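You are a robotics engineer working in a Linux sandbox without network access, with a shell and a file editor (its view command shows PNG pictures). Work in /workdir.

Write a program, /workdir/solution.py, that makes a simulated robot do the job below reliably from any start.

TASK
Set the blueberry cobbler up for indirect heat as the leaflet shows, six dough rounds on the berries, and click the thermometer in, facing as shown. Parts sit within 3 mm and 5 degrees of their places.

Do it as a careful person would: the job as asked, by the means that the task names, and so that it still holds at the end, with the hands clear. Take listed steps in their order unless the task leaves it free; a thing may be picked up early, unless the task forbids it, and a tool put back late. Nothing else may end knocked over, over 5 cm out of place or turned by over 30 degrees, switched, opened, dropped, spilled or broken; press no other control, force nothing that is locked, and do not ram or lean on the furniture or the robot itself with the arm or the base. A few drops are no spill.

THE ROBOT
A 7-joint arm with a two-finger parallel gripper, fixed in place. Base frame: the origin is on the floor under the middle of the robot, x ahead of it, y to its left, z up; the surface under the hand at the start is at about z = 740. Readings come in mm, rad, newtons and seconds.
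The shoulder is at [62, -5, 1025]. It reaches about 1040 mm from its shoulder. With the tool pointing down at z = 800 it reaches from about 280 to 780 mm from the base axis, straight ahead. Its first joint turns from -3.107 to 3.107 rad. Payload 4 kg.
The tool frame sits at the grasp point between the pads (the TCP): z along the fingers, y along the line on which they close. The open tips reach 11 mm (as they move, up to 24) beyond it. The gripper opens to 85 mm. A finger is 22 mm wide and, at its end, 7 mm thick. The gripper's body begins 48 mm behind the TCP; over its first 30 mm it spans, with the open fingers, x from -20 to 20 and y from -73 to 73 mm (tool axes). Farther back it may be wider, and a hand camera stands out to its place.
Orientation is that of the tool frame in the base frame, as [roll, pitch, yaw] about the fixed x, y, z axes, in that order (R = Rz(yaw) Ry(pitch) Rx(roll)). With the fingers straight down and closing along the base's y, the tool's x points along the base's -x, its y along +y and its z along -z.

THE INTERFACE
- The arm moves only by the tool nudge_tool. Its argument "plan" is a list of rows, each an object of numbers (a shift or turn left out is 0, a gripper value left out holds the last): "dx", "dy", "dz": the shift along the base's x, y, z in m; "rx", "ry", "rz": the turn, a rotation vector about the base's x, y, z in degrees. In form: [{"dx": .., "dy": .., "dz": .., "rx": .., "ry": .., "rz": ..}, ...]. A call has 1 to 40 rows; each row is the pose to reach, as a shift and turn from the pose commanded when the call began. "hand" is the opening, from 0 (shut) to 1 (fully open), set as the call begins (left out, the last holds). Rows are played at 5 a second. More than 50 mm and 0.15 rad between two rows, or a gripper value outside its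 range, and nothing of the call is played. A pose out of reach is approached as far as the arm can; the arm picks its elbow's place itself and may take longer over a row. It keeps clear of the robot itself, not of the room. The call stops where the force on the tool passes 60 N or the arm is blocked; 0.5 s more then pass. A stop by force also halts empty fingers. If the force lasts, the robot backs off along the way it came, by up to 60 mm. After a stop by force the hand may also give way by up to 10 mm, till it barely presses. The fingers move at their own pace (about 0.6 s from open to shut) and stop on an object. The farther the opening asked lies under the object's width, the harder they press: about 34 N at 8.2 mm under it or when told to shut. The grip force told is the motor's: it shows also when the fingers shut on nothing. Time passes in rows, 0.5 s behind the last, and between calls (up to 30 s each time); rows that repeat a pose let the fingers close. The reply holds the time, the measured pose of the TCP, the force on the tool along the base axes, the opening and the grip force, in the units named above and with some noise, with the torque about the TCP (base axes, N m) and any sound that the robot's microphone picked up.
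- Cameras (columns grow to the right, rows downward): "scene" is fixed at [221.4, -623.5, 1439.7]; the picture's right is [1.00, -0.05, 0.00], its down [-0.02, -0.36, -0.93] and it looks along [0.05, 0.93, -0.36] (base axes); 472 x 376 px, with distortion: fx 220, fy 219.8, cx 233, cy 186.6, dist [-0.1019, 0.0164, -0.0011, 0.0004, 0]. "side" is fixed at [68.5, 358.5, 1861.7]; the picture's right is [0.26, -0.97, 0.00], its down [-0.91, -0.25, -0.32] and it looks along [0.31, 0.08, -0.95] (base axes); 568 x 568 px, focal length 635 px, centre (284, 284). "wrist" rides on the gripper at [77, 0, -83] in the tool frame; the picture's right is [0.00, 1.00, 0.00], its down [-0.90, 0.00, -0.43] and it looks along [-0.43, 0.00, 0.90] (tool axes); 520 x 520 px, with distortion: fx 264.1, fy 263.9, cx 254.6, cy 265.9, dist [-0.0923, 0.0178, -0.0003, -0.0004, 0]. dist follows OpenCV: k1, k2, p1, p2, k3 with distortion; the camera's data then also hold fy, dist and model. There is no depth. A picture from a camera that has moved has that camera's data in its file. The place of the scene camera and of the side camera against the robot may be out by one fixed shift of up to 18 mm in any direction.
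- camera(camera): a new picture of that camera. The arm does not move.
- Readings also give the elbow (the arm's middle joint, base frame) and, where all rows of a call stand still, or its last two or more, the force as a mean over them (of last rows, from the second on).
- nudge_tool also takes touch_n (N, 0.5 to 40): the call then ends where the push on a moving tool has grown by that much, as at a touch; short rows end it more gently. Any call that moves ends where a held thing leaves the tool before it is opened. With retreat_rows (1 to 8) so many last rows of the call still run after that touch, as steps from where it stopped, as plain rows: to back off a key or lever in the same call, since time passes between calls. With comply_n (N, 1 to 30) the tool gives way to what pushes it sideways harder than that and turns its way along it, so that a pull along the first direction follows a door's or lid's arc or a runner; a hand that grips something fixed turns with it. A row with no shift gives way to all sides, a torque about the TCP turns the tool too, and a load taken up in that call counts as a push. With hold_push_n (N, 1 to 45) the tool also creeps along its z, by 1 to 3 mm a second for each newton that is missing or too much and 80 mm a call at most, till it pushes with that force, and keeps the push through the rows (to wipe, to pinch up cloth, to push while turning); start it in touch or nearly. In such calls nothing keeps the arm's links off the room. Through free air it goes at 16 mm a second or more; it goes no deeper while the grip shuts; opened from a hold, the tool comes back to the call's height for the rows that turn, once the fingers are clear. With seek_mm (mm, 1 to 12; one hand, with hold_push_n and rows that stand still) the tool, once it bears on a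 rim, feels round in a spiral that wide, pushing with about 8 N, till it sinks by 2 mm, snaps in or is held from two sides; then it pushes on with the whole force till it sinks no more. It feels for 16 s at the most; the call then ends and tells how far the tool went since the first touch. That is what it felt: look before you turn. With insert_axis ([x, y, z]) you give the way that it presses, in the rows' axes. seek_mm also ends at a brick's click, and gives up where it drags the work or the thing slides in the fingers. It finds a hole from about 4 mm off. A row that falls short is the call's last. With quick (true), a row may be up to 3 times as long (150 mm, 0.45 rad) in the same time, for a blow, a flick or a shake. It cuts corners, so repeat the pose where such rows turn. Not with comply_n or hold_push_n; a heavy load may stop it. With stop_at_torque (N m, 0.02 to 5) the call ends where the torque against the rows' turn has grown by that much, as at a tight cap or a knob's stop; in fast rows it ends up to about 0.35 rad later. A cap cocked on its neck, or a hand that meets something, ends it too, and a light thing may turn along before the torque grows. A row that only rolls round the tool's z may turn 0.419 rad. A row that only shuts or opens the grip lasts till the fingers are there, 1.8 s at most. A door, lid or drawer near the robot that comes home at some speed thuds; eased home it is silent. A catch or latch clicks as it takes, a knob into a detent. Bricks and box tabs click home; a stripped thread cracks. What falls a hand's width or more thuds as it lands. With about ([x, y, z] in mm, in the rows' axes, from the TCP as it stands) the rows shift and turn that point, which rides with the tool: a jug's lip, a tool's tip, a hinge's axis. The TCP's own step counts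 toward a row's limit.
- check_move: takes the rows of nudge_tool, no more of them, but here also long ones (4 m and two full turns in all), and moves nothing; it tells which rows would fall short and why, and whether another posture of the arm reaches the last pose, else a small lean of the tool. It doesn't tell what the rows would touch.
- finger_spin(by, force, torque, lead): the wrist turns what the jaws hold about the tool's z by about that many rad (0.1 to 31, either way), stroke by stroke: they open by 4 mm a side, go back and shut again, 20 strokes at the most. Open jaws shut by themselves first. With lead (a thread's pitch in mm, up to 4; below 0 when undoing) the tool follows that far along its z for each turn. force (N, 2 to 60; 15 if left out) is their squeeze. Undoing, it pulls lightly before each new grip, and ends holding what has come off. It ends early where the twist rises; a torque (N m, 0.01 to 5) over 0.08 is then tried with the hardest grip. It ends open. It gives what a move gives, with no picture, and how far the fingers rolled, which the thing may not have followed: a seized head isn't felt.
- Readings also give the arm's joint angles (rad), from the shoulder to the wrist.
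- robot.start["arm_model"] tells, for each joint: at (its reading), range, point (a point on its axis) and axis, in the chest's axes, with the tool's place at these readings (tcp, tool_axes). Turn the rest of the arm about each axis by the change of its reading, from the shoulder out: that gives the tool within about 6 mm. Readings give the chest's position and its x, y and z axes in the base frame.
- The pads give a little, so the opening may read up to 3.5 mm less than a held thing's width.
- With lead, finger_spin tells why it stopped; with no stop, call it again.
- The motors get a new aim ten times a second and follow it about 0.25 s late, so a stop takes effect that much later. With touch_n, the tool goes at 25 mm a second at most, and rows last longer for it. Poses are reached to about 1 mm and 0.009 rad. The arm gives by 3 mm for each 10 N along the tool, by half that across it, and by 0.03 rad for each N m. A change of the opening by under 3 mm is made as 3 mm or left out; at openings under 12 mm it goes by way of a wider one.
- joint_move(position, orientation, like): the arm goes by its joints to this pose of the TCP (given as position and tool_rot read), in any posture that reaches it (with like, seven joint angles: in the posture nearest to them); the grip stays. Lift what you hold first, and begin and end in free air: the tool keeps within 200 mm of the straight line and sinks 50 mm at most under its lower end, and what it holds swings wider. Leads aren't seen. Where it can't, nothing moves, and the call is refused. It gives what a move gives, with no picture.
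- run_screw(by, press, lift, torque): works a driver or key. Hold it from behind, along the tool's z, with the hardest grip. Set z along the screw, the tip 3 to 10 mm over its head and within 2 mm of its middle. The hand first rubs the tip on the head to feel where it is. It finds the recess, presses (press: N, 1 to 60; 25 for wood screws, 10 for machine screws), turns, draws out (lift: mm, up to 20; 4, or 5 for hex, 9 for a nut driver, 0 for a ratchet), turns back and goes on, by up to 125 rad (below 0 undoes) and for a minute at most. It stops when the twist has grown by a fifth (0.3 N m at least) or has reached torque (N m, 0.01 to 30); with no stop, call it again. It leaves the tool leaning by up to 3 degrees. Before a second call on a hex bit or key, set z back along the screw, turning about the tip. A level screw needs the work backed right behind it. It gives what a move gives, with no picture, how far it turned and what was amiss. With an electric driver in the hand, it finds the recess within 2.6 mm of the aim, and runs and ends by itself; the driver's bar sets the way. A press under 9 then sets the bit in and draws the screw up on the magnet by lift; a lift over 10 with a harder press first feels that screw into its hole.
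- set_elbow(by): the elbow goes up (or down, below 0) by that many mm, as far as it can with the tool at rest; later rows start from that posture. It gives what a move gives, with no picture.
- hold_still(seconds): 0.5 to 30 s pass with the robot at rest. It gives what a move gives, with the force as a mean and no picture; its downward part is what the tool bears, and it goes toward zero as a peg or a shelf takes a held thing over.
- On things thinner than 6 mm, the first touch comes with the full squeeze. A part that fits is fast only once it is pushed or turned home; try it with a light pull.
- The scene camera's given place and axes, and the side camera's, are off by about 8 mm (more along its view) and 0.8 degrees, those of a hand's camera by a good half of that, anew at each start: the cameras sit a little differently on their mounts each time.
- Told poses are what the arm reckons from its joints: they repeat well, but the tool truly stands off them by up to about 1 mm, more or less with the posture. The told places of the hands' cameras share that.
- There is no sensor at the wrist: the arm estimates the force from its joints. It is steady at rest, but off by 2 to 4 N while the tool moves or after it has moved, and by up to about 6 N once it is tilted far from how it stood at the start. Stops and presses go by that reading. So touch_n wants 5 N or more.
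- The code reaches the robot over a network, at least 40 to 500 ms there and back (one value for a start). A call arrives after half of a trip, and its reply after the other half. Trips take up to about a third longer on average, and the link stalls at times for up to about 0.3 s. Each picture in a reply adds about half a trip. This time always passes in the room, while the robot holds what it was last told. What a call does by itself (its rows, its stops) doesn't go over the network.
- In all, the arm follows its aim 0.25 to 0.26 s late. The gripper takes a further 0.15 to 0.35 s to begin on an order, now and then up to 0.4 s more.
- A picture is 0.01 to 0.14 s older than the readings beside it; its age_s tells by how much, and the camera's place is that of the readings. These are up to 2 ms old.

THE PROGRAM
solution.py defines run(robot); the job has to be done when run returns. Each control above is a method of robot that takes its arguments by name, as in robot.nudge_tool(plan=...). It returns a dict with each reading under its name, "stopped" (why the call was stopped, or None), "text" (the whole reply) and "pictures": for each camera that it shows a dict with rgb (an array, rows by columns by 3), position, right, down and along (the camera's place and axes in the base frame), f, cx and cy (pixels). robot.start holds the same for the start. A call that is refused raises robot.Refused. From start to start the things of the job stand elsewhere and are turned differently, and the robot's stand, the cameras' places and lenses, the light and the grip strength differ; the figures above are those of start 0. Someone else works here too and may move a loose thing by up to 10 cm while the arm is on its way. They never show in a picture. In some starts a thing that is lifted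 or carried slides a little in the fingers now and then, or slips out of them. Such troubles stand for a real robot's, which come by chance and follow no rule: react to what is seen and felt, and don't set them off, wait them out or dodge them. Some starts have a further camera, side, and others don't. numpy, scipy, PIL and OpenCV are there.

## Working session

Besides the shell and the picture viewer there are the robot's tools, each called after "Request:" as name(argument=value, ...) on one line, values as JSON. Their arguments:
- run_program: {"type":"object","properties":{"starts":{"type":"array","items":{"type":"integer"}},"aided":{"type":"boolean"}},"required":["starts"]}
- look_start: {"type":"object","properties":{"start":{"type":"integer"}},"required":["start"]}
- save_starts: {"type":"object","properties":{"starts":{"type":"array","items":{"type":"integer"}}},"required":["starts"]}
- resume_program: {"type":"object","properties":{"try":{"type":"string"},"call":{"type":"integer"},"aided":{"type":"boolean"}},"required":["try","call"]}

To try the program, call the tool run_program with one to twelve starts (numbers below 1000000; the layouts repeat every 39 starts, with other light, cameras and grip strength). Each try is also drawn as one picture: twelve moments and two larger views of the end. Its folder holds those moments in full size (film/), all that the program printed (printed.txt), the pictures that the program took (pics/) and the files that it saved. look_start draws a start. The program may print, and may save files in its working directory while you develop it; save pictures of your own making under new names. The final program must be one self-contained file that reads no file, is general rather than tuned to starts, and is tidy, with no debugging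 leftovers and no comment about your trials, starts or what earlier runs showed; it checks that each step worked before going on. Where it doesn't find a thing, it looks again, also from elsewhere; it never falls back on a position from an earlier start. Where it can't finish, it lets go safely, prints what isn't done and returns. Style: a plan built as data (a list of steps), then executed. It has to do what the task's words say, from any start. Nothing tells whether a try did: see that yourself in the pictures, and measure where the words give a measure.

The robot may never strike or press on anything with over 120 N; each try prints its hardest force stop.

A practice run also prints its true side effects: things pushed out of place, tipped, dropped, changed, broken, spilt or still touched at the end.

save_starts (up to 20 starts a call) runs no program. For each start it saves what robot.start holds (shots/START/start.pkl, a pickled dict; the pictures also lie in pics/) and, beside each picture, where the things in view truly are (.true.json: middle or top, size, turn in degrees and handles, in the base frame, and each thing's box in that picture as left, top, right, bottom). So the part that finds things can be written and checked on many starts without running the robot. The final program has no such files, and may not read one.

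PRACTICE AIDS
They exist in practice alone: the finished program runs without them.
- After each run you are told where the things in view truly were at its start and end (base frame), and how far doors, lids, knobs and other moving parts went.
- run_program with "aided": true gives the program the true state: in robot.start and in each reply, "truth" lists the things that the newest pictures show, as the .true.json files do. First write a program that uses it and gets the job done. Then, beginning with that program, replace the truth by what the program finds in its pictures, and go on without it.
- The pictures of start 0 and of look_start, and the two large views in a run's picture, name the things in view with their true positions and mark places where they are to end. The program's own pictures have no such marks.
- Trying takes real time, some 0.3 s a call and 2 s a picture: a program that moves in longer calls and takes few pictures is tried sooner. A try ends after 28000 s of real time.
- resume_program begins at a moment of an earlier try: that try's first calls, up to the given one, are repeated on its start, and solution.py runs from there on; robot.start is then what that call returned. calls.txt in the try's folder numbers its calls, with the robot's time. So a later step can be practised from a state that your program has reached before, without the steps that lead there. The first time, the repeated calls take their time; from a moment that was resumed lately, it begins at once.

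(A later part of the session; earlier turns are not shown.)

```bash
cd /workdir && python3 dev/rep.py 046 2>&1 | grep -E "#####|END|Trouble" | cut -c1-220; grep -n -E "DRAG|beneath|drop" runs/046_start*/log.txt | cut -c1-200 | head -50
```

```text
##### 046_start69 == None t 954.30
heat shield on the gr !! Trouble with the heat shield on the grate: the heat shield isn't in the fingers.
heat shield on the gr !! Trouble with the heat shield on the grate: the heat shield isn't where it was.
trivet in the shield  !! Trouble with the trivet in the shield: the trivet isn't in the fingers.
front right dough rou !! Trouble with the front right dough round: the dough round isn't in the fingers.
back right dough roun !! Trouble with the back right dough round: the dough round isn't in the fingers.
thermometer clicked i !! Trouble with the thermometer clicked in, facing the front: the thermometer isn't in the fingers.
  END shi 1.8 z767 a0 | tri 2.0 z776 a0 | dis 1.0 z817 a0 | rou 1.5 z835 | rou 2.0 z835 | rou 1.7 z835 | rou 0.9 z835 | rou 0.5 z835 | rou 1.7 z835 | the 2.3 z798 a1 TILT2
##### 046_start70 == None t 1069.80
heat shield on the gr !! Trouble with the heat shield on the grate: the heat shield isn't in the fingers.
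trivet in the shield  !! Trouble with the trivet in the shield: the trivet isn't in the fingers.
front left dough roun !! Trouble with the front left dough round: the dough round isn't in the fingers.
back right dough roun !! Trouble with the back right dough round: the dough round isn't in the fingers.
thermometer clicked i !! Trouble with the thermometer clicked in, facing the front: the thermometer isn't in the fingers.
  END shi 1.0 z767 a0 | tri 0.7 z776 a0 | dis 1.2 z817 a0 | rou 1.9 z835 | rou 2.6 z835 | rou 0.8 z835 | rou 0.9 z835 | rou 1.9 z835 | rou 0.8 z835 | the 0.6 z798 a0
##### 046_start71 == None t 1209.00
heat shield on the gr !! Trouble with the heat shield on the grate: the heat shield isn't in the fingers.
trivet in the shield  !! Trouble with the trivet in the shield: the trivet isn't in the fingers.
dish on the trivet t  !! Trouble with the dish on the trivet: the dish isn't in the fingers.
front middle dough ro !! Trouble with the front middle dough round: the dough round isn't in the fingers.
front middle dough ro !! Trouble with the front middle dough round: the dough round isn't in the fingers.
thermometer clicked i !! Trouble with the thermometer clicked in, facing the front: the thermometer isn't in the fingers.
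  END shi 0.5 z767 a0 | tri 0.5 z776 a1 | dis 1.1 z817 a0 | rou 1.5 z835 | rou 0.5 z835 | rou 1.8 z835 | rou 2.1 z835 | rou 1.8 z835 | rou 1.1 z835 | the 1.6 z798 a1
##### 046_start72 == None t 1123.20
heat shield on the gr !! Trouble with the heat shield on the grate: the heat shield isn't in the fingers.
trivet in the shield  !! Trouble with the trivet in the shield: the trivet isn't in the fingers.
back right dough roun !! Trouble with the back right dough round: the dough round isn't in the fingers.
thermometer clicked i !! Trouble with the thermometer clicked in, facing the front: the thermometer isn't in the fingers.
  END shi 1.0 z767 a0 | tri 2.1 z776 a1 | dis 1.0 z817 a1 | rou 0.5 z835 | rou 0.6 z835 | rou 0.6 z835 | rou 1.0 z835 | rou 1.9 z835 | rou 1.7 z835 | the 1.2 z798 a1
runs/046_start69/log.txt:118:  #44 beneath heat shield 1.00 [ 0.1 -0. ] miss 0.74 err [ 0.1  0.  -0.1] yaw 0.4 truetilt 0 before err [ 0.2  0.  -0.1] yaw 0.4 truetilt 0
runs/046_start69/log.txt:131:  DRAG
runs/046_start69/log.txt:134:  #50 beneath trivet 1.00 [-1.7  1. ] miss 2.06 err [-0.2  0.8 -0.3] yaw 0.2 truetilt 0 before err [-1.9  1.8 -0.3] yaw 0.3 truetilt 0
runs/046_start69/log.txt:148:  #56 beneath trivet 0.99 [-0.2 -0.4] miss 2.01 err [-0.   1.2 -0.3] yaw 0.1 truetilt 0 before err [-0.2  0.8 -0.3] yaw 0.2 truetilt 0
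runs/046_start70/log.txt:87:  #28 beneath heat shield 0.49 [ 4.2 -0.8] miss 0.97 err [-4.2 -1.1 -0.1] yaw -0.5 truetilt 0 before err [ 0.  -1.7 -0.1] yaw -0.1 truetilt 0
runs/046_start70/log.txt:114:  #40 beneath heat shield 0.99 [-0.3  0.3] miss 1.14 err [ 0.  -1.3 -0.1] yaw -0.3 truetilt 0 before err [-0.3 -1.  -0.1] yaw -0.4 truetilt 0
runs/046_start70/log.txt:128:  DRAG
runs/046_start70/log.txt:143:  #51 beneath trivet 1.00 [-2.  1.] miss 2.93 err [-0.5 -0.8 -0.3] yaw -0.5 truetilt 0 before err [-2.5  0.1 -0.3] yaw 0.0 truetilt 0
runs/046_start70/log.txt:170:  #62 beneath heat shield 0.99 [-0.2  0. ] miss 0.75 err [ 0.2 -0.3 -0.1] yaw -0.4 truetilt 0 before err [ 0.  -0.3 -0.1] yaw -0.3 truetilt 0
runs/046_start70/log.txt:183:  #68 beneath trivet 0.99 [-0.3 -0. ] miss 1.19 err [-0.3 -0.4 -0.3] yaw -0.4 truetilt 0 before err [-0.6 -0.4 -0.3] yaw -0.4 truetilt 0
runs/046_start71/log.txt:98:  #34 beneath heat shield 1.00 [-0.3  0.1] miss 0.87 err [0.9 0.6 0.2] yaw 0.3 truetilt 0 before err [0.6 0.6 0.2] yaw 0.3 truetilt 0
runs/046_start71/log.txt:112:  DRAG
runs/046_start71/log.txt:128:  #45 beneath trivet 1.00 [4.  1.4] miss 4.84 err [-0.6  0.8 -0. ] yaw 0.3 truetilt 0 before err [ 3.3  2.3 -0. ] yaw 0.1 truetilt 0
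runs/046_start71/log.txt:156:  #55 beneath trivet 1.00 [-0.3  0.1] miss 4.62 err [-0.3  0.7 -0. ] yaw 0.2 truetilt 0 before err [-0.6  0.8 -0. ] yaw 0.3 truetilt 0
runs/046_start71/log.txt:185:  #66 beneath heat shield 0.99 [0.  0.3] miss 0.49 err [0.9 0.2 0.2] yaw 0.3 truetilt 0 before err [0.9 0.6 0.2] yaw 0.3 truetilt 0
runs/046_start71/log.txt:199:  #72 beneath trivet 0.67 [0.9 2.5] miss 1.26 err [ 0.9 -1.5 -0.2] yaw -0.6 truetilt 0 before err [ 1.7  1.  -0.3] yaw -0.4 truetilt 0
runs/046_start72/log.txt:110:  #39 beneath heat shield 0.97 [-0.1 -0.1] miss 0.91 err [-0.   0.2  0.7] yaw 0.1 truetilt 0 before err [0.1 0.1 0.7] yaw 0.1 truetilt 0
runs/046_start72/log.txt:123:  DRAG
runs/046_start72/log.txt:139:  #50 beneath trivet 1.00 [1.3 0.3] miss 1.65 err [-1.3  0.3  0.5] yaw -0.1 truetilt 0 before err [-1.7  1.6  0.5] yaw -0.7 truetilt 0
runs/046_start72/log.txt:153:  #56 beneath trivet 0.97 [ 0.6 -0.1] miss 2.43 err [-0.4 -0.2  0.5] yaw -0.2 truetilt 0 before err [-0.3  0.3  0.5] yaw -0.1 truetilt 0
runs/046_start72/log.txt:166:  #62 beneath trivet 0.97 [-0.3 -0.9] miss 2.22 err [-1.3 -0.   0.5] yaw -0.1 truetilt 0 before err [-0.4 -0.2  0.5] yaw -0.2 truetilt 0
```

```bash
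cd /workdir && cat src/p7_job.py
```

```text
# ---------------------------------------------------------------------------------------------------- handling

class NoGrip(Trouble):
    pass


# In the tool's frame, `taken` is the held thing's pose as the fingers shut, `offset` its pose after lasting slips, and
# `sag` how it hangs from there till it is set down. `origin` is where it lay.
Hold = namedtuple("Hold", "thing grip taken offset sag origin")
STACK = vec(-14, 0, 0)
BEARERS = {TRIVET.name: SHIELD_PART, DISH.name: TRIVET_PART, ROUND.name: DISH_PART}
# What shows of the part beneath, the spot on it to look at, and the slant to look with.
SHOWS_BENEATH = {TRIVET.name: (SHIELD_RIM, (0, 0, 20), 0), DISH.name: (TRIVET_FRONT, (0, -72, 25), 20)}
STANDING_HEIGHT = 45.
ROOMY = 13.
FELT = .6  # The least grip force that tells a round from empty fingers.
TRIVET_DRAG = .5  # What the trivet keeps in hand for being dragged as the dish lands.
DISH_RECOIL = 1.  # How far the dish springs back towards the hand as the fingers open.


def cheapest(candidates, cost):
    """The three cheapest candidates that are possible at all, each after its cost."""
    priced = sorted(((cost(candidate), candidate) for candidate in candidates), key=itemgetter(0))
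    return [pair for pair in priced[:3] if pair[0] < np.inf]


def tipped(thing, poses, angles):
    """A small thing tipped about its y from these flat poses, with its lowest edge still on the table."""
    length, _, height = thing.part.solids[0].half
    return [shift(z=length * abs(sine(angle)) + height * (abs(sine(angle + 90)) - 1)) @ pose @ turn("y", angle)
            for pose in poses for angle in angles]


def ways(start, goal, hold):
    """Ways for the tool to bring a held thing over the goal: first those that keep it level, low ones first."""
    tool = inverse(hold.offset)
    spin = heading((goal @ tool)[:3, 1]) - heading((start @ tool)[:3, 1])
    righted = turn("z", -spin) @ goal
    righted[:3, 3] = place(start)
    if gap(start, righted)[1] < 30:
        start = righted
    height = max(start[2, 3], goal[2, 3])
    inward = unit((SHOULDER - (place(start) + place(goal)) / 2) * (1, 1, 0))
    timings = (0, 1), (.4, 1), (0, .6), (.3, .7)
    for extra, bow, total, (begin, end) in product((0, 20, 45, 80), (0, 60, -50, 130), both_ways(spin), timings):
        way = []
        for share in np.linspace(0, 1, 25):
            turned = np.clip((share - begin) / (end - begin), 0, 1)
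            pose = turn("z", total * turned) @ blend(start, righted, turned)
            pose[:3, 3] = place(start) + share * (place(goal) - place(start) + 4 * (1 - share) * bow * inward)
            pose[2, 3] = height + extra
            way.append(pose @ tool)
        yield way
    for extra in (20, 60, 110, 170, 230):
        ends = [joints_for(raised(pose @ tool, height + extra - pose[2, 3])) for pose in (start, goal)]
        way = [tool_at(joints) for joints in np.linspace(*ends, 25)]
        log("  by joints", extra, max(tilt(pose @ hold.offset) for pose in way))  #dev
        if hold.thing.small or max(tilt(pose @ hold.offset) for pose in way) < 15:
            yield way


class Job(Bench):
    def __init__(self, robot):
        super().__init__(robot)
        self.hold = None
        self.standing = None
        self.dial_up = False

    def choose(self, thing, grips, goals, limit=np.inf):
        """The easiest and roomiest grip and goal between which the thing can be carried; a goal that is tipped up
        counts against itself. The thing's pose is turned to suit the grip."""
        solids, options = self.solids(thing), []
        starts = [thing.pose @ spin for spin in thing.spins()]
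        for grip in grips:
            taking = cheapest(starts, lambda start: risk(start @ grip.tool, grip.enter, solids)
                              + gap(start @ grip.tool, self.arm.pose)[1] / 1500)
            leaving = taking and cheapest(goals, lambda goal: risk(goal @ grip.tool, grip.leave, solids)
                                          + tilt(goal) / 90)
            for (first, start), (last, goal) in product(taking, leaving):
                wrist = abs(joints_for(start @ grip.tool) - joints_for(goal @ grip.tool))[4:].sum()
                options.append((grip.cost + first + last + wrist / 30, grip, start, goal))
        for cost, grip, start, goal in sorted(options, key=itemgetter(0))[:25]:
            taken = inverse(grip.tool)
            hold = Hold(thing, grip, taken, taken, np.eye(4), start)
            lifted, hovering = shift(z=40 + thing.droop) @ start, shift(z=20 + thing.droop) @ goal
            if cost < limit and self.way_to(hovering, hold, lifted @ grip.tool, 7.):
                thing.pose = start
                log("  grip", thing.name, "lean", round(tilt(grip.tool @ turn("x", 180))), (grip.cost, cost - grip.cost))  #dev
                return grip, goal
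        raise NoGrip(f"there is no way to take the {thing.name}")

    def close_on(self, thing, grip):
        """From just above a thing, goes down round it and shuts the fingers."""
        tool = thing.pose @ grip.tool
        self.arm.go(backed(tool, 32))
        self.arm.follow([tool], 40, touch_n=8)
        if gap(self.arm.pose, tool)[0] > 3:
            self.arm.go(backed(self.arm.pose, 50))
            raise Trouble(f"the fingers met something on the way to the {thing.name}")
        self.arm.set_opening(grip.shut)
        x, _, z = place(inverse(self.arm.pose) @ tool)
        taken = shift(x, 0, z) @ inverse(grip.tool)
        self.hold = Hold(thing, grip, taken, taken, np.eye(4), thing.pose)
        log("  shut", self.arm.opening, self.arm.reply["gripper_force"], self.arm.reply["wrist_force"], place(self.arm.pose) - place(tool))  #dev
        self.feel_hold()

    def hover(self, thing, grip):
        if abs(self.arm.opening - grip.enter) > 2:
            self.arm.set_opening(grip.enter)
        self.travel(backed(thing.pose @ grip.tool, 50))

    def take(self, thing, shots, grips, goals, limit=np.inf):
        """Lifts a thing, just seen in the shots, in a grip that suits one of the goals, and returns that goal."""
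        dev_truth("top", thing)  #dev
        grip, goal = self.choose(thing, grips, goals, limit)
        self.hover(thing, grip)
        shot = self.arm.shoot()
        near = fit(thing.part.shape, [shot], thing.pose, vec(10, 10, 3, 3, 3, 5))
        log("  near", near.support, gap(near.pose, thing.pose))  #dev
        least = thing.part.sure - (.25 if thing.steep() else .15)
        if near.support < least or gap(near.pose, thing.pose)[0] > (8 if thing.small else 4.5):
            raise Trouble(f"the {thing.name} isn't where it was")
        before = thing.pose
        if thing.small:
            thing.pose = self.sight(thing, [shot, *shots], thing.pose).pose
        dev_truth("near", thing)  #dev
        if gap(before, thing.pose)[1] > 5 or risk(thing.pose @ grip.tool, grip.enter, self.solids(thing)) == np.inf:
            grip, goal = self.choose(thing, grips, goals, limit)
            self.hover(thing, grip)
        self.close_on(thing, grip)
        self.arm.follow([shift(z=40 + thing.droop) @ self.arm.pose], 60)
        self.see_hold()
        return goal

    def feel_hold(self):
        thing, grip, _, offset, sag, _ = self.hold
        thing.pose = self.arm.pose @ sag @ offset
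        if not grip.reads[0] < self.arm.opening < grip.reads[1]:
            self.give_up_hold()

    def give_up_hold(self):
        thing = self.hold.thing
        thing.fallen = True
        log("  lost", self.arm.opening, self.arm.reply["gripper_force"])  #dev
        self.release()
        raise Trouble(f"the {thing.name} isn't in the fingers")

    def see_round(self, pose):
        """Fits the held round from this pose on. Its grip is too light always to be felt."""
        shots = [self.arm.shoot()]
        support = fit(ROUND, shots, pose, vec(5, 1, 3, 5, 10, .001), 12.).support
        log("  #%d round" % DEV["n"], support, self.arm.opening, self.arm.reply["gripper_force"], true_of(self.hold.thing, pose))  #dev
        if support < .36 and self.arm.reply["gripper_force"] < FELT:
            self.give_up_hold()
        return fit(ROUND, shots, pose, vec(5, 1, .01, .01, .01, .001), 12.)

    def see_hold(self):
        """Checks that the thing is still held, and measures how it has sagged, slid and pitched in the fingers."""
        self.feel_hold()
        thing, taken, offset = self.hold.thing, self.hold.taken, self.hold.offset
        if thing.part is ROUND_PART:
            if self.arm.reply["gripper_force"] < FELT:
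                self.see_round(thing.pose)
            return None
        shape, guesses, freedom, notice = thing.part.slipping
        shot, most = self.arm.shoot(), thing.part.sure - .25
        pinch = taken if thing.small else shift(z=fingertip(self.arm.opening) - 8)
        pivot, rest = self.arm.pose @ pinch, inverse(pinch) @ taken
        for guess in [np.eye(4), inverse(pinch) @ offset @ inverse(rest), *guesses]:
            seen = fit(shape, [shot], pivot @ guess @ rest, freedom, 5. if thing.small else 8., pivot=pivot)
            slip = inverse(pivot) @ seen.pose @ inverse(rest)
            step = np.r_[place(slip), rotation_between(np.eye(4), slip)]
            moved = (abs(step) > notice).any()
            worth = seen.support - .12 * moved - .002 * abs(step).sum()
            if worth > most:
                most = worth
                lasting = step * (notice < NEVER if moved else vec(0 if thing.small else .5, 0, 0, 0, 0, 0))
                slid, hanging = (pinch @ twist(np.r_[lasting[:3], turns[3:]]) @ rest for turns in (lasting, step))
                self.hold = self.hold._replace(offset=slid, sag=hanging @ inverse(slid))
                thing.pose = seen.pose
                dev_seen = seen.support, moved, step[:3], step[3:]  #dev
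        dev_hold(self, taken, locals().get("dev_seen"))  #dev
        return shot

    def way_to(self, goal, hold, tool, least=0.):
        """The first way from this pose of the tool that the arm can follow with room to spare, or else the roomiest.
        It climbs as late as it can."""
        solids, body = self.solids(hold.thing), surface(hold.thing.part.solids, 20)
        body[body[:, 2] < 1, 2] -= hold.thing.droop
        points = np.vstack([apply(hold.offset, body), apply(hold.sag @ hold.offset, body),
                            hand_points(max(hold.grip.shut, hold.grip.reads[0]))])

        def room_along(way):
            slack = max(min(0, ease(way[0]), ease(way[-1])) - .03, -.25)
            if any(ease(pose) < slack for pose in way) or abs(np.diff(list(map(joints_for, way)), axis=0)).max() > 1:
                return -np.inf
            return clearances(swept(way, points), solids, 20.).min()

        best, most = None, least
        for way in ways(tool @ hold.offset, goal, hold):
            room = room_along(way)
            if room > most:
                best, most = way, room
            if room > ROOMY:
                break
        log("  way", most)  #dev
        if most > ROOMY:
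            climb = (best[0] @ hold.offset)[2, 3] - (tool @ hold.offset)[2, 3]
            for done in range(24, 7, -2):
                way = [shift(z=-climb * np.clip((done - k) / 8, 0, 1)) @ pose for k, pose in enumerate(best)]
                if room_along(way) > ROOMY:
                    return way
        return best

    def carry(self, goal):
        """Brings the held thing to a pose in free air, and looks at how it sits there."""
        for _ in range(3):
            way = self.way_to(goal, self.hold, self.arm.pose)
            if way is None:
                break
            dev_drop(self, way)  #dev
            if all(gap(self.arm.pose, leg[-1])[0] < .5 or self.arm.follow(leg)
                   for leg in (way[:1], way[1:], [goal @ inverse(self.hold.offset)])):
                return self.see_hold()
            if "left" not in (self.arm.reply["stopped"] or ""):
                break
            self.see_hold()
        raise Trouble(f"the {self.hold.thing.name} couldn't be carried")

    def line_up(self, tool):
        """Brings the tool exactly to a pose close by."""
        for _ in range(2):
            if max(gap(self.arm.pose, tool)) > .4:
                self.arm.follow([tool], 60)

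    def first_touch(self, goal):
        """The tool's pose at which the lowest edge of the held thing, as it hangs, is at its place in the goal."""
        thing, _, _, offset, sag, _ = self.hold
        tool = goal @ inverse(offset)
        hanging = tool @ sag @ offset
        lowest = -np.sign(hanging[2, :3]) * (abs(hanging[2, :3]) > .02) * (*thing.part.solids[0].half[:2], 0)
        return shift(*apply(goal, lowest) - apply(hanging, lowest)) @ tool

    def lower(self, goal):
        """Sets the held thing down on its lowest edge and lets it settle about that. A round that proves to have slid
        is moved over."""
        thing = self.hold.thing
        for _ in range(3):
            touch, rest = self.first_touch(goal), goal @ inverse(self.hold.offset)
            self.line_up(shift(z=8) @ touch)
            self.arm.follow([touch, rest, shift(z=-1 if thing.small else -3) @ rest], 40, touch_n=10)
            self.feel_hold()
            log("  lowered", place(touch) - place(rest), place(self.arm.pose) - place(rest), self.arm.reply["wrist_force"][2], self.arm.opening, self.arm.reply["gripper_force"])  #dev
            if thing.part is not ROUND_PART or tilt(goal) > 1:
                break
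            seen = self.see_round(goal)
            slide = (place(seen.pose) - place(goal)) @ np.cross(self.arm.pose[:3, 1], UP)
            log("  #%d down" % DEV["n"], seen.support, slide)  #dev
            if seen.support < .35 or abs(slide) < 2:
                break
            self.hold = self.hold._replace(offset=inverse(self.arm.pose) @ seen.pose)
            self.arm.follow([shift(z=6) @ self.arm.pose], 40)

    def release(self):
        (thing, grip, _, offset, *_), self.hold = self.hold, None
        thing.pose = self.arm.pose @ offset
        self.arm.set_opening(max(grip.leave, self.arm.opening + 3))
        clear = backed(self.arm.pose, 25)
        self.arm.go(clear, raised(clear, 35), speed=100)

    def put(self, goal):
        self.carry(shift(z=20 + self.hold.thing.droop) @ self.first_touch(goal) @ self.hold.offset)
        self.lower(goal)
        self.release()

    def free_places(self, thing):
        """Poses for a small thing on free parts of the table, those first where it can best be taken again."""
        solids = self.solids(thing)
        centre = vec(*place(self.grate.pose)[:2], self.table + thing.part.levels[0])
        spots = [centre + (x, y, 0) for x in range(-560, 561, 35) for y in range(-560, 561, 35)]
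        spots = [spot for spot in spots if cv2.pointPolygonTest(self.area, tuple(spot[:2]), True) > 35]
        spots.sort(key=lambda spot: abs(np.linalg.norm(spot - SHOULDER) - 650) / 20 - clearances(spot, solids[1:], 80.).min())
        angles, grip = ((range(-90, 91, 30), STANDING_GRIPS[0]) if thing.part is THERMOMETER_PART
                        else (range(0, 360, 30), STEEP_GRIPS[1]))
        poses = [shift(*spot) @ turn("z", bearing(spot) + angle) for spot in spots[:24] for angle in angles]
        body = surface(thing.part.solids, 12)
        poses = [pose for pose in poses if clearances(apply(pose, body), solids[1:]).min() > 10]
        return sorted(poses, key=lambda pose: risk(pose @ grip.tool, grip.enter, solids))

    def lay_aside(self, thing, shots):
        """Lays a thing that lies awkwardly flat on the table. A small one may be let go tipped up, to drop flat. A round
        that is upside down is stood on its edge, to be laid down the other way next."""
        grips, goals = thing.part.grips, [thing.home @ spin for spin in thing.spins()]
        if thing.part is THERMOMETER_PART:
            goals = tipped(thing, self.free_places(thing)[:14], (0, -12, -24))
        elif thing.part is ROUND_PART:
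            grips, goals = STEEP_GRIPS + EDGE_GRIPS, tipped(thing, self.free_places(thing)[:40], (0, 18, 36, 90, 100, 180))
        thing.fallen = True
        self.put(self.take(thing, shots, grips, goals))

    def let_go(self):
        """After trouble: puts back what is still held, or else sets it down where it is."""
        with suppress(Trouble):
            if self.hold is not None:
                self.feel_hold()
                self.put(self.hold.origin)
        if self.hold is not None:
            self.arm.follow([shift(z=self.table + 5 - self.hold.thing.pose[2, 3]) @ self.arm.pose], 40, touch_n=8)
            with suppress(Trouble):
                self.release()

    # ------------------------------------------------------------------------------------------------ the stack

    def places_of(self, thing):
        """Where a thing belongs: going by the grate, and going by the part that bears it."""
        by_grate = self.grate.pose @ shift(*STACK + (*thing.spot, thing.part.levels[-1]))
        if thing.name not in BEARERS:
            return by_grate, by_grate
        bearer, = self.all_of(BEARERS[thing.name])
        by_bearer = level(bearer.turned_like(by_grate)) @ shift(*thing.spot)
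        by_bearer[2, 3] = by_grate[2, 3]
        return by_grate, blend(by_grate, by_bearer, .75 if bearer.part is TRIVET_PART else 1)

    def inspect(self):
        """Measures the grate and what is on top of it from straight above, and returns the things that are seen."""
        stacked = [thing for thing in self.things
                   if thing.spot is not None and gap(thing.pose, self.places_of(thing)[0])[0] < 30]
        covers = [(thing.pose, (92, 64, 50)) for thing in stacked if thing.part is DISH_PART]
        centre = apply(self.grate.pose, STACK + GRATE_TOP * UP)
        shot = self.view(centre, 300, wrap(yaw(self.front()) + 90 - bearing(centre)))
        frame = GRATE._replace(edges=GRATE.edges[:1]) if stacked else GRATE
        grate = fit(frame, [shot], self.grate.pose, FLAT, 5., covers)
        log("  grate", grate.support, gap(grate.pose, self.grate.pose))  #dev
        if grate.support < GRATE_PART.sure:
            grate = fit_grate(frame, [shot], place(self.grate.pose), 120, FLAT)
            if grate.support < GRATE_PART.sure + .2:
                raise Trouble("the grate doesn't show clearly")
        before, self.grate.pose = self.grate.pose, level(Thing(GRATE_PART, grate.pose).turned_like(self.grate.pose))
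        if gap(before, self.grate.pose)[0] > 2.5:
            for thing in stacked:
                thing.pose = self.grate.pose @ inverse(before) @ thing.pose
        seen, highest = [], max((thing.part.levels[-1] for thing in stacked), default=0)
        for thing in stacked:
            if thing.part.levels[-1] < highest and thing.part is not DISH_PART:
                continue
            guess = shift(z=self.table + thing.part.levels[-1] - thing.pose[2, 3]) @ level(thing.pose)
            sighting = fit(ROUND, [shot], guess, FLAT * NO_SPIN) if thing.small else self.sight(thing, [shot], guess)
            if sighting.support > thing.part.sure - .1:
                thing.pose = sighting.pose
                seen.append(thing)
            dev_inspect(self, thing, sighting)  #dev
        return seen

    def bearer_has_stayed(self, thing):
        """Measures the part beneath a large thing by what shows of it. It may have been dragged."""
        if thing.name not in SHOWS_BENEATH:
            return True
        bearer, = self.all_of(BEARERS[thing.name])
        shape, spot, slant = SHOWS_BENEATH[thing.name]
        pose = bearer.turned_like(self.front())
        target = apply(pose, spot)
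        shot = self.view(target, 260, wrap(yaw(pose) + 90 - bearing(target)), slant)
        guesses = [pose @ shift(x, y) for x in range(-12, 13, 4) for y in (-4, 0, 4)]
        seen = best_fit(shape, [shot], guesses, FLAT, 3.)
        if seen.support > .7:
            bearer.pose = seen.pose
        log("  #%d beneath" % DEV["n"], bearer.name, seen.support, place(inverse(pose) @ seen.pose)[:2], "miss", self.miss(bearer), true_of(bearer, seen.pose), "before", true_of(bearer, pose))  #dev
        return self.miss(bearer) < 2.8

    def miss(self, thing):
        """How far a thing is off its places at worst. The dish may be 1 mm more off where the outer rounds lie."""
        misses = []
        for goal in self.places_of(thing):
            pose = thing.turned_like(goal)
            if abs(pose[2, 3] - goal[2, 3]) > 4 or gap(pose, goal)[1] > 4 and not thing.small:
                return np.inf
            misses.append(np.hypot(*(place(pose) - place(goal))[:2]))
            if thing.part is DISH_PART:
                misses += [np.hypot(*(apply(pose, spot) - apply(goal, spot))[:2]) - 1
                           for spot in product((-56, 56), (-28, 28), [0])]
        return max(misses)

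    def stack(self, part, spot=(0, 0)):
        """Puts a part in its place on the grate, and corrects it till it is seen to sit well."""
        thing = next((thing for thing in self.all_of(part) if thing.spot == spot), None)
        if thing is None:
            thing = max((thing for thing in self.all_of(part) if thing.spot is None), key=self.elbow_room)
            thing.spot = spot
        trim = np.zeros(3)
        for limit in vec(2.1, 2.3, 2.5, 2.7) - (TRIVET_DRAG if part is TRIVET_PART else 0):
            shots = self.lying_flat(thing)
            goal = blend(*self.places_of(thing), .5)
            recoil = shift(y=DISH_RECOIL if part is DISH_PART else 0)
            goals = [shift(*trim) @ goal @ spin @ recoil for spin in thing.spins()]
            self.put(self.take(thing, shots, part.grips, goals))
            dev_drag(self, thing)  #dev
            if thing not in self.inspect():
                continue
            if not self.bearer_has_stayed(thing):
                self.take_off(thing, self.locate(thing))
                continue
            miss = self.miss(thing)
            if limit < miss < 4:
                trim[:2] += (place(blend(*self.places_of(thing), .5)) - place(thing.pose))[:2] / 2
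            if miss < limit and thing.fallen and part is ROUND_PART:
                self.locate(thing)
            if miss < limit and not thing.steep():
                return
        raise Trouble(f"the {thing.name} doesn't come to sit in its place")

    def take_off(self, thing, shots):
        """Lays a thing aside. A large one may have moved its bearer, which is then put right."""
        self.lay_aside(thing, shots)
        for bearer in [] if thing.small else self.all_of(BEARERS.get(thing.name)):
            if bearer not in self.inspect() or self.miss(bearer) > 2.1:
                self.stack(bearer.part)

    def lying_flat(self, thing):
        """Finds a thing, lays it flat if it leans too far, and returns the shots."""
        for _ in range(5):
            shots = self.locate(thing)
            if not thing.steep():
                return shots
            self.take_off(thing, shots)
        raise Trouble(f"the {thing.name} doesn't come to lie flat")

    def elbow_room(self, thing):
        others = [solid for other in self.things if other is not thing and other.part is not BOARD_PART
                  for solid in other.solids()]
        return clearances(thing.top(), others, 100.).min()

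    # ------------------------------------------------------------------------------------------------ the thermometer

    def clear_parts(self):
        """Takes the thermometer away where it leans on a part that is to be lifted."""
        thing, = self.all_of(THERMOMETER_PART)
        parts = [solid for other in self.things if other.part.grips and not other.small for solid in other.solids()]
        if tilt(thing.pose) > 15 and clearances(surface(thing.solids(), 8), parts).min() < 8:
            self.lay_aside(thing, self.locate(thing))

    def in_socket(self, angle):
        """The thermometer standing loosely in the socket, its top side facing this way from the grate's x."""
        return self.grate.pose @ shift(*SOCKET_PLACE + STANDING_HEIGHT * UP) @ turn("z", angle) @ UPRIGHT

    def turn_to_front(self, standing):
        """The easiest way to turn the standing thermometer's dial to the front: how easy, the grip and the turn."""
        spin = yaw(self.grate.pose) + (-90 if self.dial_up else 90) - heading(standing[:3, 2])
        options = []
        for grip, total in product(FACE_GRIPS, both_ways(spin)):
            poses = [about(place(standing), turn("z", angle)) @ standing for angle in np.linspace(0, total, 19)]
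            slack = min(.3, ease(backed(standing @ grip.tool, 50)), *(ease(pose @ grip.tool) for pose in poses))
            options.append((slack - grip.cost / 2 - abs(total) / 2000, grip, poses))
        return max(options, key=itemgetter(0))

    def standing_goals(self):
        return [pose for pose in map(self.in_socket, range(0, 360, 10)) if self.turn_to_front(pose)[0] > -.15]

    def stand_thermometer(self, thing):
        """Takes the lying thermometer by its rim and stands its peg in the socket, and returns how it stands."""
        goals, shots = self.standing_goals(), self.locate(thing)
        try:
            goal = self.take(thing, shots, STANDING_GRIPS, goals, 3.5)
        except NoGrip:
            self.lay_aside(thing, shots)
            goal = self.take(thing, self.locate(thing), STANDING_GRIPS, goals)
        shot = self.carry(shift(z=24) @ goal)
        self.dial_up = shows_print(shot, thing.pose)
        if self.turn_to_front(goal)[0] < -.15:
            raise Trouble("the thermometer's other side is up")
        expected = self.grate.pose @ shift(*SOCKET_PLACE)
        socket = fit(SOCKET, [shot], expected, vec(2, 2, .01, .01, .01, .01))
        log("  socket", socket.support, place(socket.pose) - place(expected), self.dial_up)  #dev
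        if socket.support > .5:
            goal = shift(*(place(socket.pose) - place(expected)) / 2) @ goal
        for aside in (0, 0, 3, -3, 6, -6):
            aim = goal @ shift(z=aside) @ inverse(self.hold.offset)
            self.line_up(shift(z=15) @ aim)
            self.arm.follow([aim], 12, touch_n=7)
            log("  touch", place(self.arm.pose) - place(aim), self.arm.reply["wrist_force"])  #dev
            if self.arm.pose[2, 3] < aim[2, 3] + 7.5:
                spiral = [turn("z", angle) @ shift(.5 + angle / 720, 0, 5 - angle / 90) for angle in range(0, 721, 60)]
                self.arm.follow([shift(*place(step)) @ aim for step in spiral] + [shift(z=-3) @ aim], 10)
                log("  worked in", place(self.arm.pose) - place(aim), self.arm.reply["wrist_force"])  #dev
            self.see_hold()
            tip = apply(thing.pose, (55, 0, 0)) - apply(goal, (STANDING_HEIGHT, 0, 0))
            log("  tip", tip, tilt(thing.pose @ inverse(UPRIGHT)))  #dev
            if np.hypot(*tip[:2]) < 6 and tip[2] < -7 and tilt(thing.pose @ inverse(UPRIGHT)) < 12:
                self.release()
                return goal
            self.arm.go(shift(z=20) @ self.arm.pose, speed=60)
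            self.see_hold()
        raise Trouble("the thermometer doesn't go into the socket")

    def press(self, depth, force):
        """Pushes straight down step by step till it clicks, by `depth` and with `force` at most. Each step makes up
        for how the arm gives way sideways. Where it goes hard, the thermometer is rocked in the socket."""
        start, mouth = self.arm.pose, apply(self.grate.pose, SOCKET_PLACE - 4 * UP)
        for count in range(30):
            clicked, sunk = self.arm.clicked, start[2, 3] - self.arm.pose[2, 3]
            lower = shift(z=-sunk - (1.5 if clicked else 2)) @ start
            hard = self.arm.reply["wrist_force"][2] > 22 and not clicked and count % 2
            rocking = [about(mouth, turn(turn("z", angle)[:3, 0], 2.5)) @ lower for angle in range(0, 361, 45) if hard]
            self.arm.nudge([lower, *rocking, lower])
            log("  press", self.arm.pose[2, 3] - self.table, (place(self.arm.pose) - place(start))[:2], self.arm.reply["wrist_force"], bool(hard))  #dev
            if clicked or self.arm.reply["stopped"] or self.arm.reply["wrist_force"][2] > force or sunk > depth:
                return

    def poke(self, grip):
        """Presses on the standing thermometer with the shut fingers."""
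        self.arm.set_opening(0)
        on_top = shift(z=16) @ self.standing @ grip.tool
        self.travel(shift(z=25) @ on_top)
        if not self.arm.follow([shift(z=-10) @ on_top], 20, touch_n=8):
            self.press(14, 52)
        self.arm.go(shift(z=60) @ self.arm.pose)

    def click_in(self):
        """Stands the thermometer in the socket, turns its dial to the front and presses it home."""
        thing, = self.all_of(THERMOMETER_PART)
        if self.standing is None:
            self.standing = self.stand_thermometer(thing)
            self.arm.clicked = False
        thing.pose = self.standing
        _, grip, poses = self.turn_to_front(self.standing)
        self.hover(thing, grip)
        try:
            self.close_on(thing, grip)
        except Trouble:
            thing.pose = shift(*place(self.standing))
            self.locate(thing)
            self.standing = None
            raise
        self.arm.go(*[pose @ grip.tool for pose in poses])
        self.standing = poses[-1]
        self.press(11, 36)
        self.release()
        thing.pose = self.standing
        if not self.arm.clicked:
            self.poke(grip)
        if not self.arm.clicked:
            raise Trouble("the thermometer doesn't click in")

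    def look_over(self):
        """Checks the filled dish, and puts right a dough round that has been pushed aside."""
        seen = self.inspect()
        for thing in self.all_of(ROUND_PART):
            if thing not in seen or self.miss(thing) > 2.5:
                self.stack(ROUND_PART, thing.spot)
```

```bash
cd /workdir && sed -n 100,200p runs/046_start71/log.txt | cut -c1-230
```

```text
    seek dish (0.98 0.98 0.45 0.45 0.33 0.31)
  #35 top dish [ 237.4 -244.   739.8] tilt 0.0 err [ 0.4 -0.  -0.2] yaw 0.4 truetilt 0
  way 20.00
  grip dish lean 13 (0.00 0.24)
  near 0.77 (1.26 0.96)
  #36 near dish [ 237.4 -244.   739.8] tilt 0.0 err [ 0.4 -0.  -0.2] yaw 0.4 truetilt 0
  shut 3.90 30.20 (0.20 1.50 1.50) [-0.   0.2  0.5]
  #37 hold (0.66 False [ 0.4 -0.6 -0.9] [ 0.6  0.2 -0.2]) 3.90 30.00 err [-0.2 -0.2  0.2] yaw 0.8 truetilt 0
  way 19.13
  #38 hold (0.57 False [ 0.5 -0.1  0.6] [18.   0.3 -0.2]) 6.30 32.60 err [1.6 0.9 0. ] yaw -0.2 truetilt 16
    nudge 313.90 stopped in row 11: the force on the tool changed b ()  (7.08 0.38) (-0.30 0.80 -3.70) 3.90 29.60
  lowered [ -0.  -18.6  35.5] [ 0.  -0.6  4.1] -3.70 3.90 29.60
  DRAG
  grate 0.92 (0.50 0.04)
  #39 sits dish (0 0) 0.29 miss inf [-0.5 -1.5] err [ 8.4 10.2  1. ] yaw -2.9 truetilt 0
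    seek dish (0.84 0.65 0.55 0.50)
  #40 top dish [ 489.9 -455.4  792.5] tilt 1.4 err [-0.7  0.5  1.5] yaw -0.1 truetilt 0
  way 20.00
  grip dish lean 13 (0.00 0.07)
  near 0.81 (2.75 1.74)
  #41 near dish [ 489.9 -455.4  792.5] tilt 1.4 err [-0.7  0.5  1.5] yaw -0.1 truetilt 0
  shut 3.60 28.90 (0.60 -1.20 -0.10) [-0.7 -0.4  0.5]
  #42 hold (0.61 False [ 0.  -0.3 -0.2] [ 6.1 -0.8 -0.6]) 4.80 31.00 err [-0.3  1.4  0.4] yaw 0.6 truetilt 5
  way 20.00
  #43 hold (0.62 False [ 0.7 -0.1  0.2] [ 6.5 -0.9 -0.4]) 4.80 30.80 err [0.2 0.4 0.2] yaw 0.7 truetilt 5
  lowered [ 0.6 -5.4 13.4] [-0.3 -0.2  1.6] 3.00 3.60 29.10
  grate 0.88 (0.51 0.03)
  #44 sits dish (0 0) 0.84 miss 2.05 [ 1.3 -0.9] err [ 1.2  0.2 -0. ] yaw -0.0 truetilt 0
  #45 beneath trivet 1.00 [4.  1.4] miss 4.84 err [-0.6  0.8 -0. ] yaw 0.3 truetilt 0 before err [ 3.3  2.3 -0. ] yaw 0.1 truetilt 0
    seek dish (0.77 0.75 0.46 0.46)
  #46 top dish [ 500.9 -446.7  791. ] tilt 0.0 err [ 0.9  0.3 -0. ] yaw -0.0 truetilt 0
  way 20.00
  grip dish lean 13 (0.00 0.19)
  near 0.86 (1.31 0.80)
  #47 near dish [ 500.9 -446.7  791. ] tilt 0.0 err [ 0.9  0.3 -0. ] yaw -0.0 truetilt 0
  shut 3.60 30.00 (1.80 -1.40 2.20) [ 0.  -1.1  0.8]
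  #48 hold (0.64 False [-1.  -0.9 -1.4] [ 0.3  0.2 -0.5]) 3.60 29.90 err [ 0.1  1.3 -0. ] yaw 0.5 truetilt 1
  way 20.00
  #49 hold (0.63 False [ 0.3 -0.7 -1.5] [ 0.7  0.  -0.3]) 3.60 29.60 err [-0.6 -0.4 -0.3] yaw 0.1 truetilt 1
    nudge 416.90 stopped in row 5: the held thing left the tool; th ()  (6.74 0.41) (0.10 0.50 2.70) 0.00 26.60
    nudge 419.60 stopped in row 3: the force on the tool changed by ()  (18.31 0.48) (0.50 0.40 2.30) 0.00 26.50
  lost 0.00 26.50
!! Trouble with the dish on the trivet: the dish isn't in the fingers.
    seek dish (0.98 0.98 0.49 0.48 0.46 0.42)
  #50 top dish [ 236.  -244.5  739.8] tilt 0.0 err [ 0.   0.5 -0.2] yaw -0.3 truetilt 0
  way 20.00
  grip dish lean 13 (0.00 0.25)
  near 0.77 (1.16 0.62)
  #51 near dish [ 236.  -244.5  739.8] tilt 0.0 err [ 0.   0.5 -0.2] yaw -0.3 truetilt 0
  shut 3.60 29.50 (0.20 2.50 1.00) [0.1 0.3 0.6]
  #52 hold (0.70 False [ 0.2 -0.4 -0.3] [ 0.7  0.2 -0.1]) 3.90 29.80 err [-0.1 -1.  -0.4] yaw -0.1 truetilt 0
  way 19.09
  #53 hold (0.55 False [-0.4 -0.4  0.7] [13.7  0.7 -0.6]) 6.00 32.20 err [1.3 1.3 0.4] yaw 1.2 truetilt 12
    nudge 463.40 stopped in row 9: the force on the tool changed by ()  (6.00 0.52) (-1.20 0.50 -2.60) 3.90 30.10
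  lowered [ -1.5 -13.2  27.5] [0.3 0.1 3. ] -2.60 3.90 30.10
  grate 0.84 (0.20 0.04)
  #55 beneath trivet 1.00 [-0.3  0.1] miss 4.62 err [-0.3  0.7 -0. ] yaw 0.2 truetilt 0 before err [-0.6  0.8 -0. ] yaw 0.3 truetilt 0
    seek dish (0.79 0.79 0.46 0.45 0.36 0.36)
    seek dish (0.79 0.79 0.79 0.79 0.78 0.78)
  #56 top dish [ 499.  -448.4  791. ] tilt 0.0 err [-0.   0.6 -0. ] yaw 0.4 truetilt 0
  way 20.00
  grip dish lean 13 (0.00 0.19)
  near 0.82 (1.63 0.69)
  #57 near dish [ 499.  -448.4  791. ] tilt 0.0 err [-0.   0.6 -0. ] yaw 0.4 truetilt 0
  shut 3.60 29.90 (1.00 -0.70 1.50) [ 0.5 -0.4  0.5]
  #58 hold (0.64 False [-0.2 -0.6  0.3] [-0.1  0.6 -0.3]) 3.60 29.30 err [-0.1  0.6 -1.4] yaw 0.6 truetilt 1
  way 20.00
  #59 hold (0.60 False [-0.2 -0.5 -0.7] [14.7  0.7 -0.6]) 6.00 32.40 err [-0.3 -0.8  1.5] yaw 0.4 truetilt 13
    nudge 524.70 stopped in row 9: the force on the tool changed by ()  (6.42 0.32) (-1.50 2.80 -3.30) 3.90 29.50
  lowered [ 1.9 14.4 29.5] [ 0.4 -0.2  3.4] -3.30 3.90 29.50
  grate 0.99 (0.24 0.01)
  #60 sits trivet (0 0) 0.88 miss 4.45 [-3.9 -1.4] err [-0.   1.5 -0. ] yaw 0.2 truetilt 0
    seek trivet (0.93)
  #61 top trivet [ 495.8 -447.5  761. ] tilt 0.0 err [-0.2  1.5 -0. ] yaw 0.3 truetilt 0
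  way 20.00
  grip trivet lean 0 (0.00 0.07)
  near 0.83 (0.51 0.51)
  #62 near trivet [ 495.8 -447.5  761. ] tilt 0.0 err [-0.2  1.5 -0. ] yaw 0.3 truetilt 0
  shut 48.00 32.60 (0.10 1.30 3.40) [0.1 0.4 0.1]
  #63 hold (0.78 False [0.6 0.6 1.2] [ 0.3  0.4 -0.2]) 48.00 32.80 err [-0.1 -0.1 -1. ] yaw 0.1 truetilt 0
  way 20.00
  #64 hold (0.85 False [0.4 0.2 1.1] [ 0.4  0.2 -0.4]) 48.00 32.90 err [ 0.8  0.5 -0.5] yaw -0.3 truetilt 0
  lowered [-0.2  0.1 -0. ] [-0.4 -0.6 -0.1] 3.90 48.00 32.80
  grate 0.98 (0.14 0.03)
  #65 sits trivet (0 0) 0.86 miss 1.53 [ 0.8 -0.5] err [ 1.7  1.  -0.3] yaw -0.4 truetilt 0
  #66 beneath heat shield 0.99 [0.  0.3] miss 0.49 err [0.9 0.2 0.2] yaw 0.3 truetilt 0 before err [0.9 0.6 0.2] yaw 0.3 truetilt 0
    seek dish (0.99 0.99 0.53 0.46 0.46 0.42)
  #67 top dish [ 237.6 -244.8  739.8] tilt 0.0 err [ 0.6  0.2 -0.2] yaw 0.2 truetilt 0
  way 16.37
  grip dish lean 13 (0.00 0.24)
  near 0.80 (1.56 0.60)
  #68 near dish [ 237.6 -244.8  739.8] tilt 0.0 err [ 0.6  0.2 -0.2] yaw 0.2 truetilt 0
  shut 3.60 29.20 (-0.20 1.60 1.60) [0.  0.1 0.7]
  #69 hold (0.53 False [ 0.  -0.5 -0. ] [-0.   0.  -0.4]) 3.60 29.30 err [-0.4 -0.  -0.8] yaw 0.7 truetilt 1
  way 16.34
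  #70 hold (0.61 False [-0.9 -0.5 -0.8] [ 0.5  0.2 -0.4]) 3.60 29.50 err [ 0.   1.4 -0.7] yaw 0.1 truetilt 0
  lowered [-0.5 -0.4  0.6] [ 0.2 -0.3  0.1] 0.40 3.90 29.50
  grate 0.87 (0.24 0.03)
  #71 sits dish (0 0) 0.89 miss 1.03 [-0.3 -0.6] err [-0.4  0.1  1.6] yaw 0.5 truetilt 0
  #72 beneath trivet 0.67 [0.9 2.5] miss 1.26 err [ 0.9 -1.5 -0.2] yaw -0.6 truetilt 0 before err [ 1.7  1.  -0.3] yaw -0.4 truetilt 0
== the front middle dough round t 621.20
```

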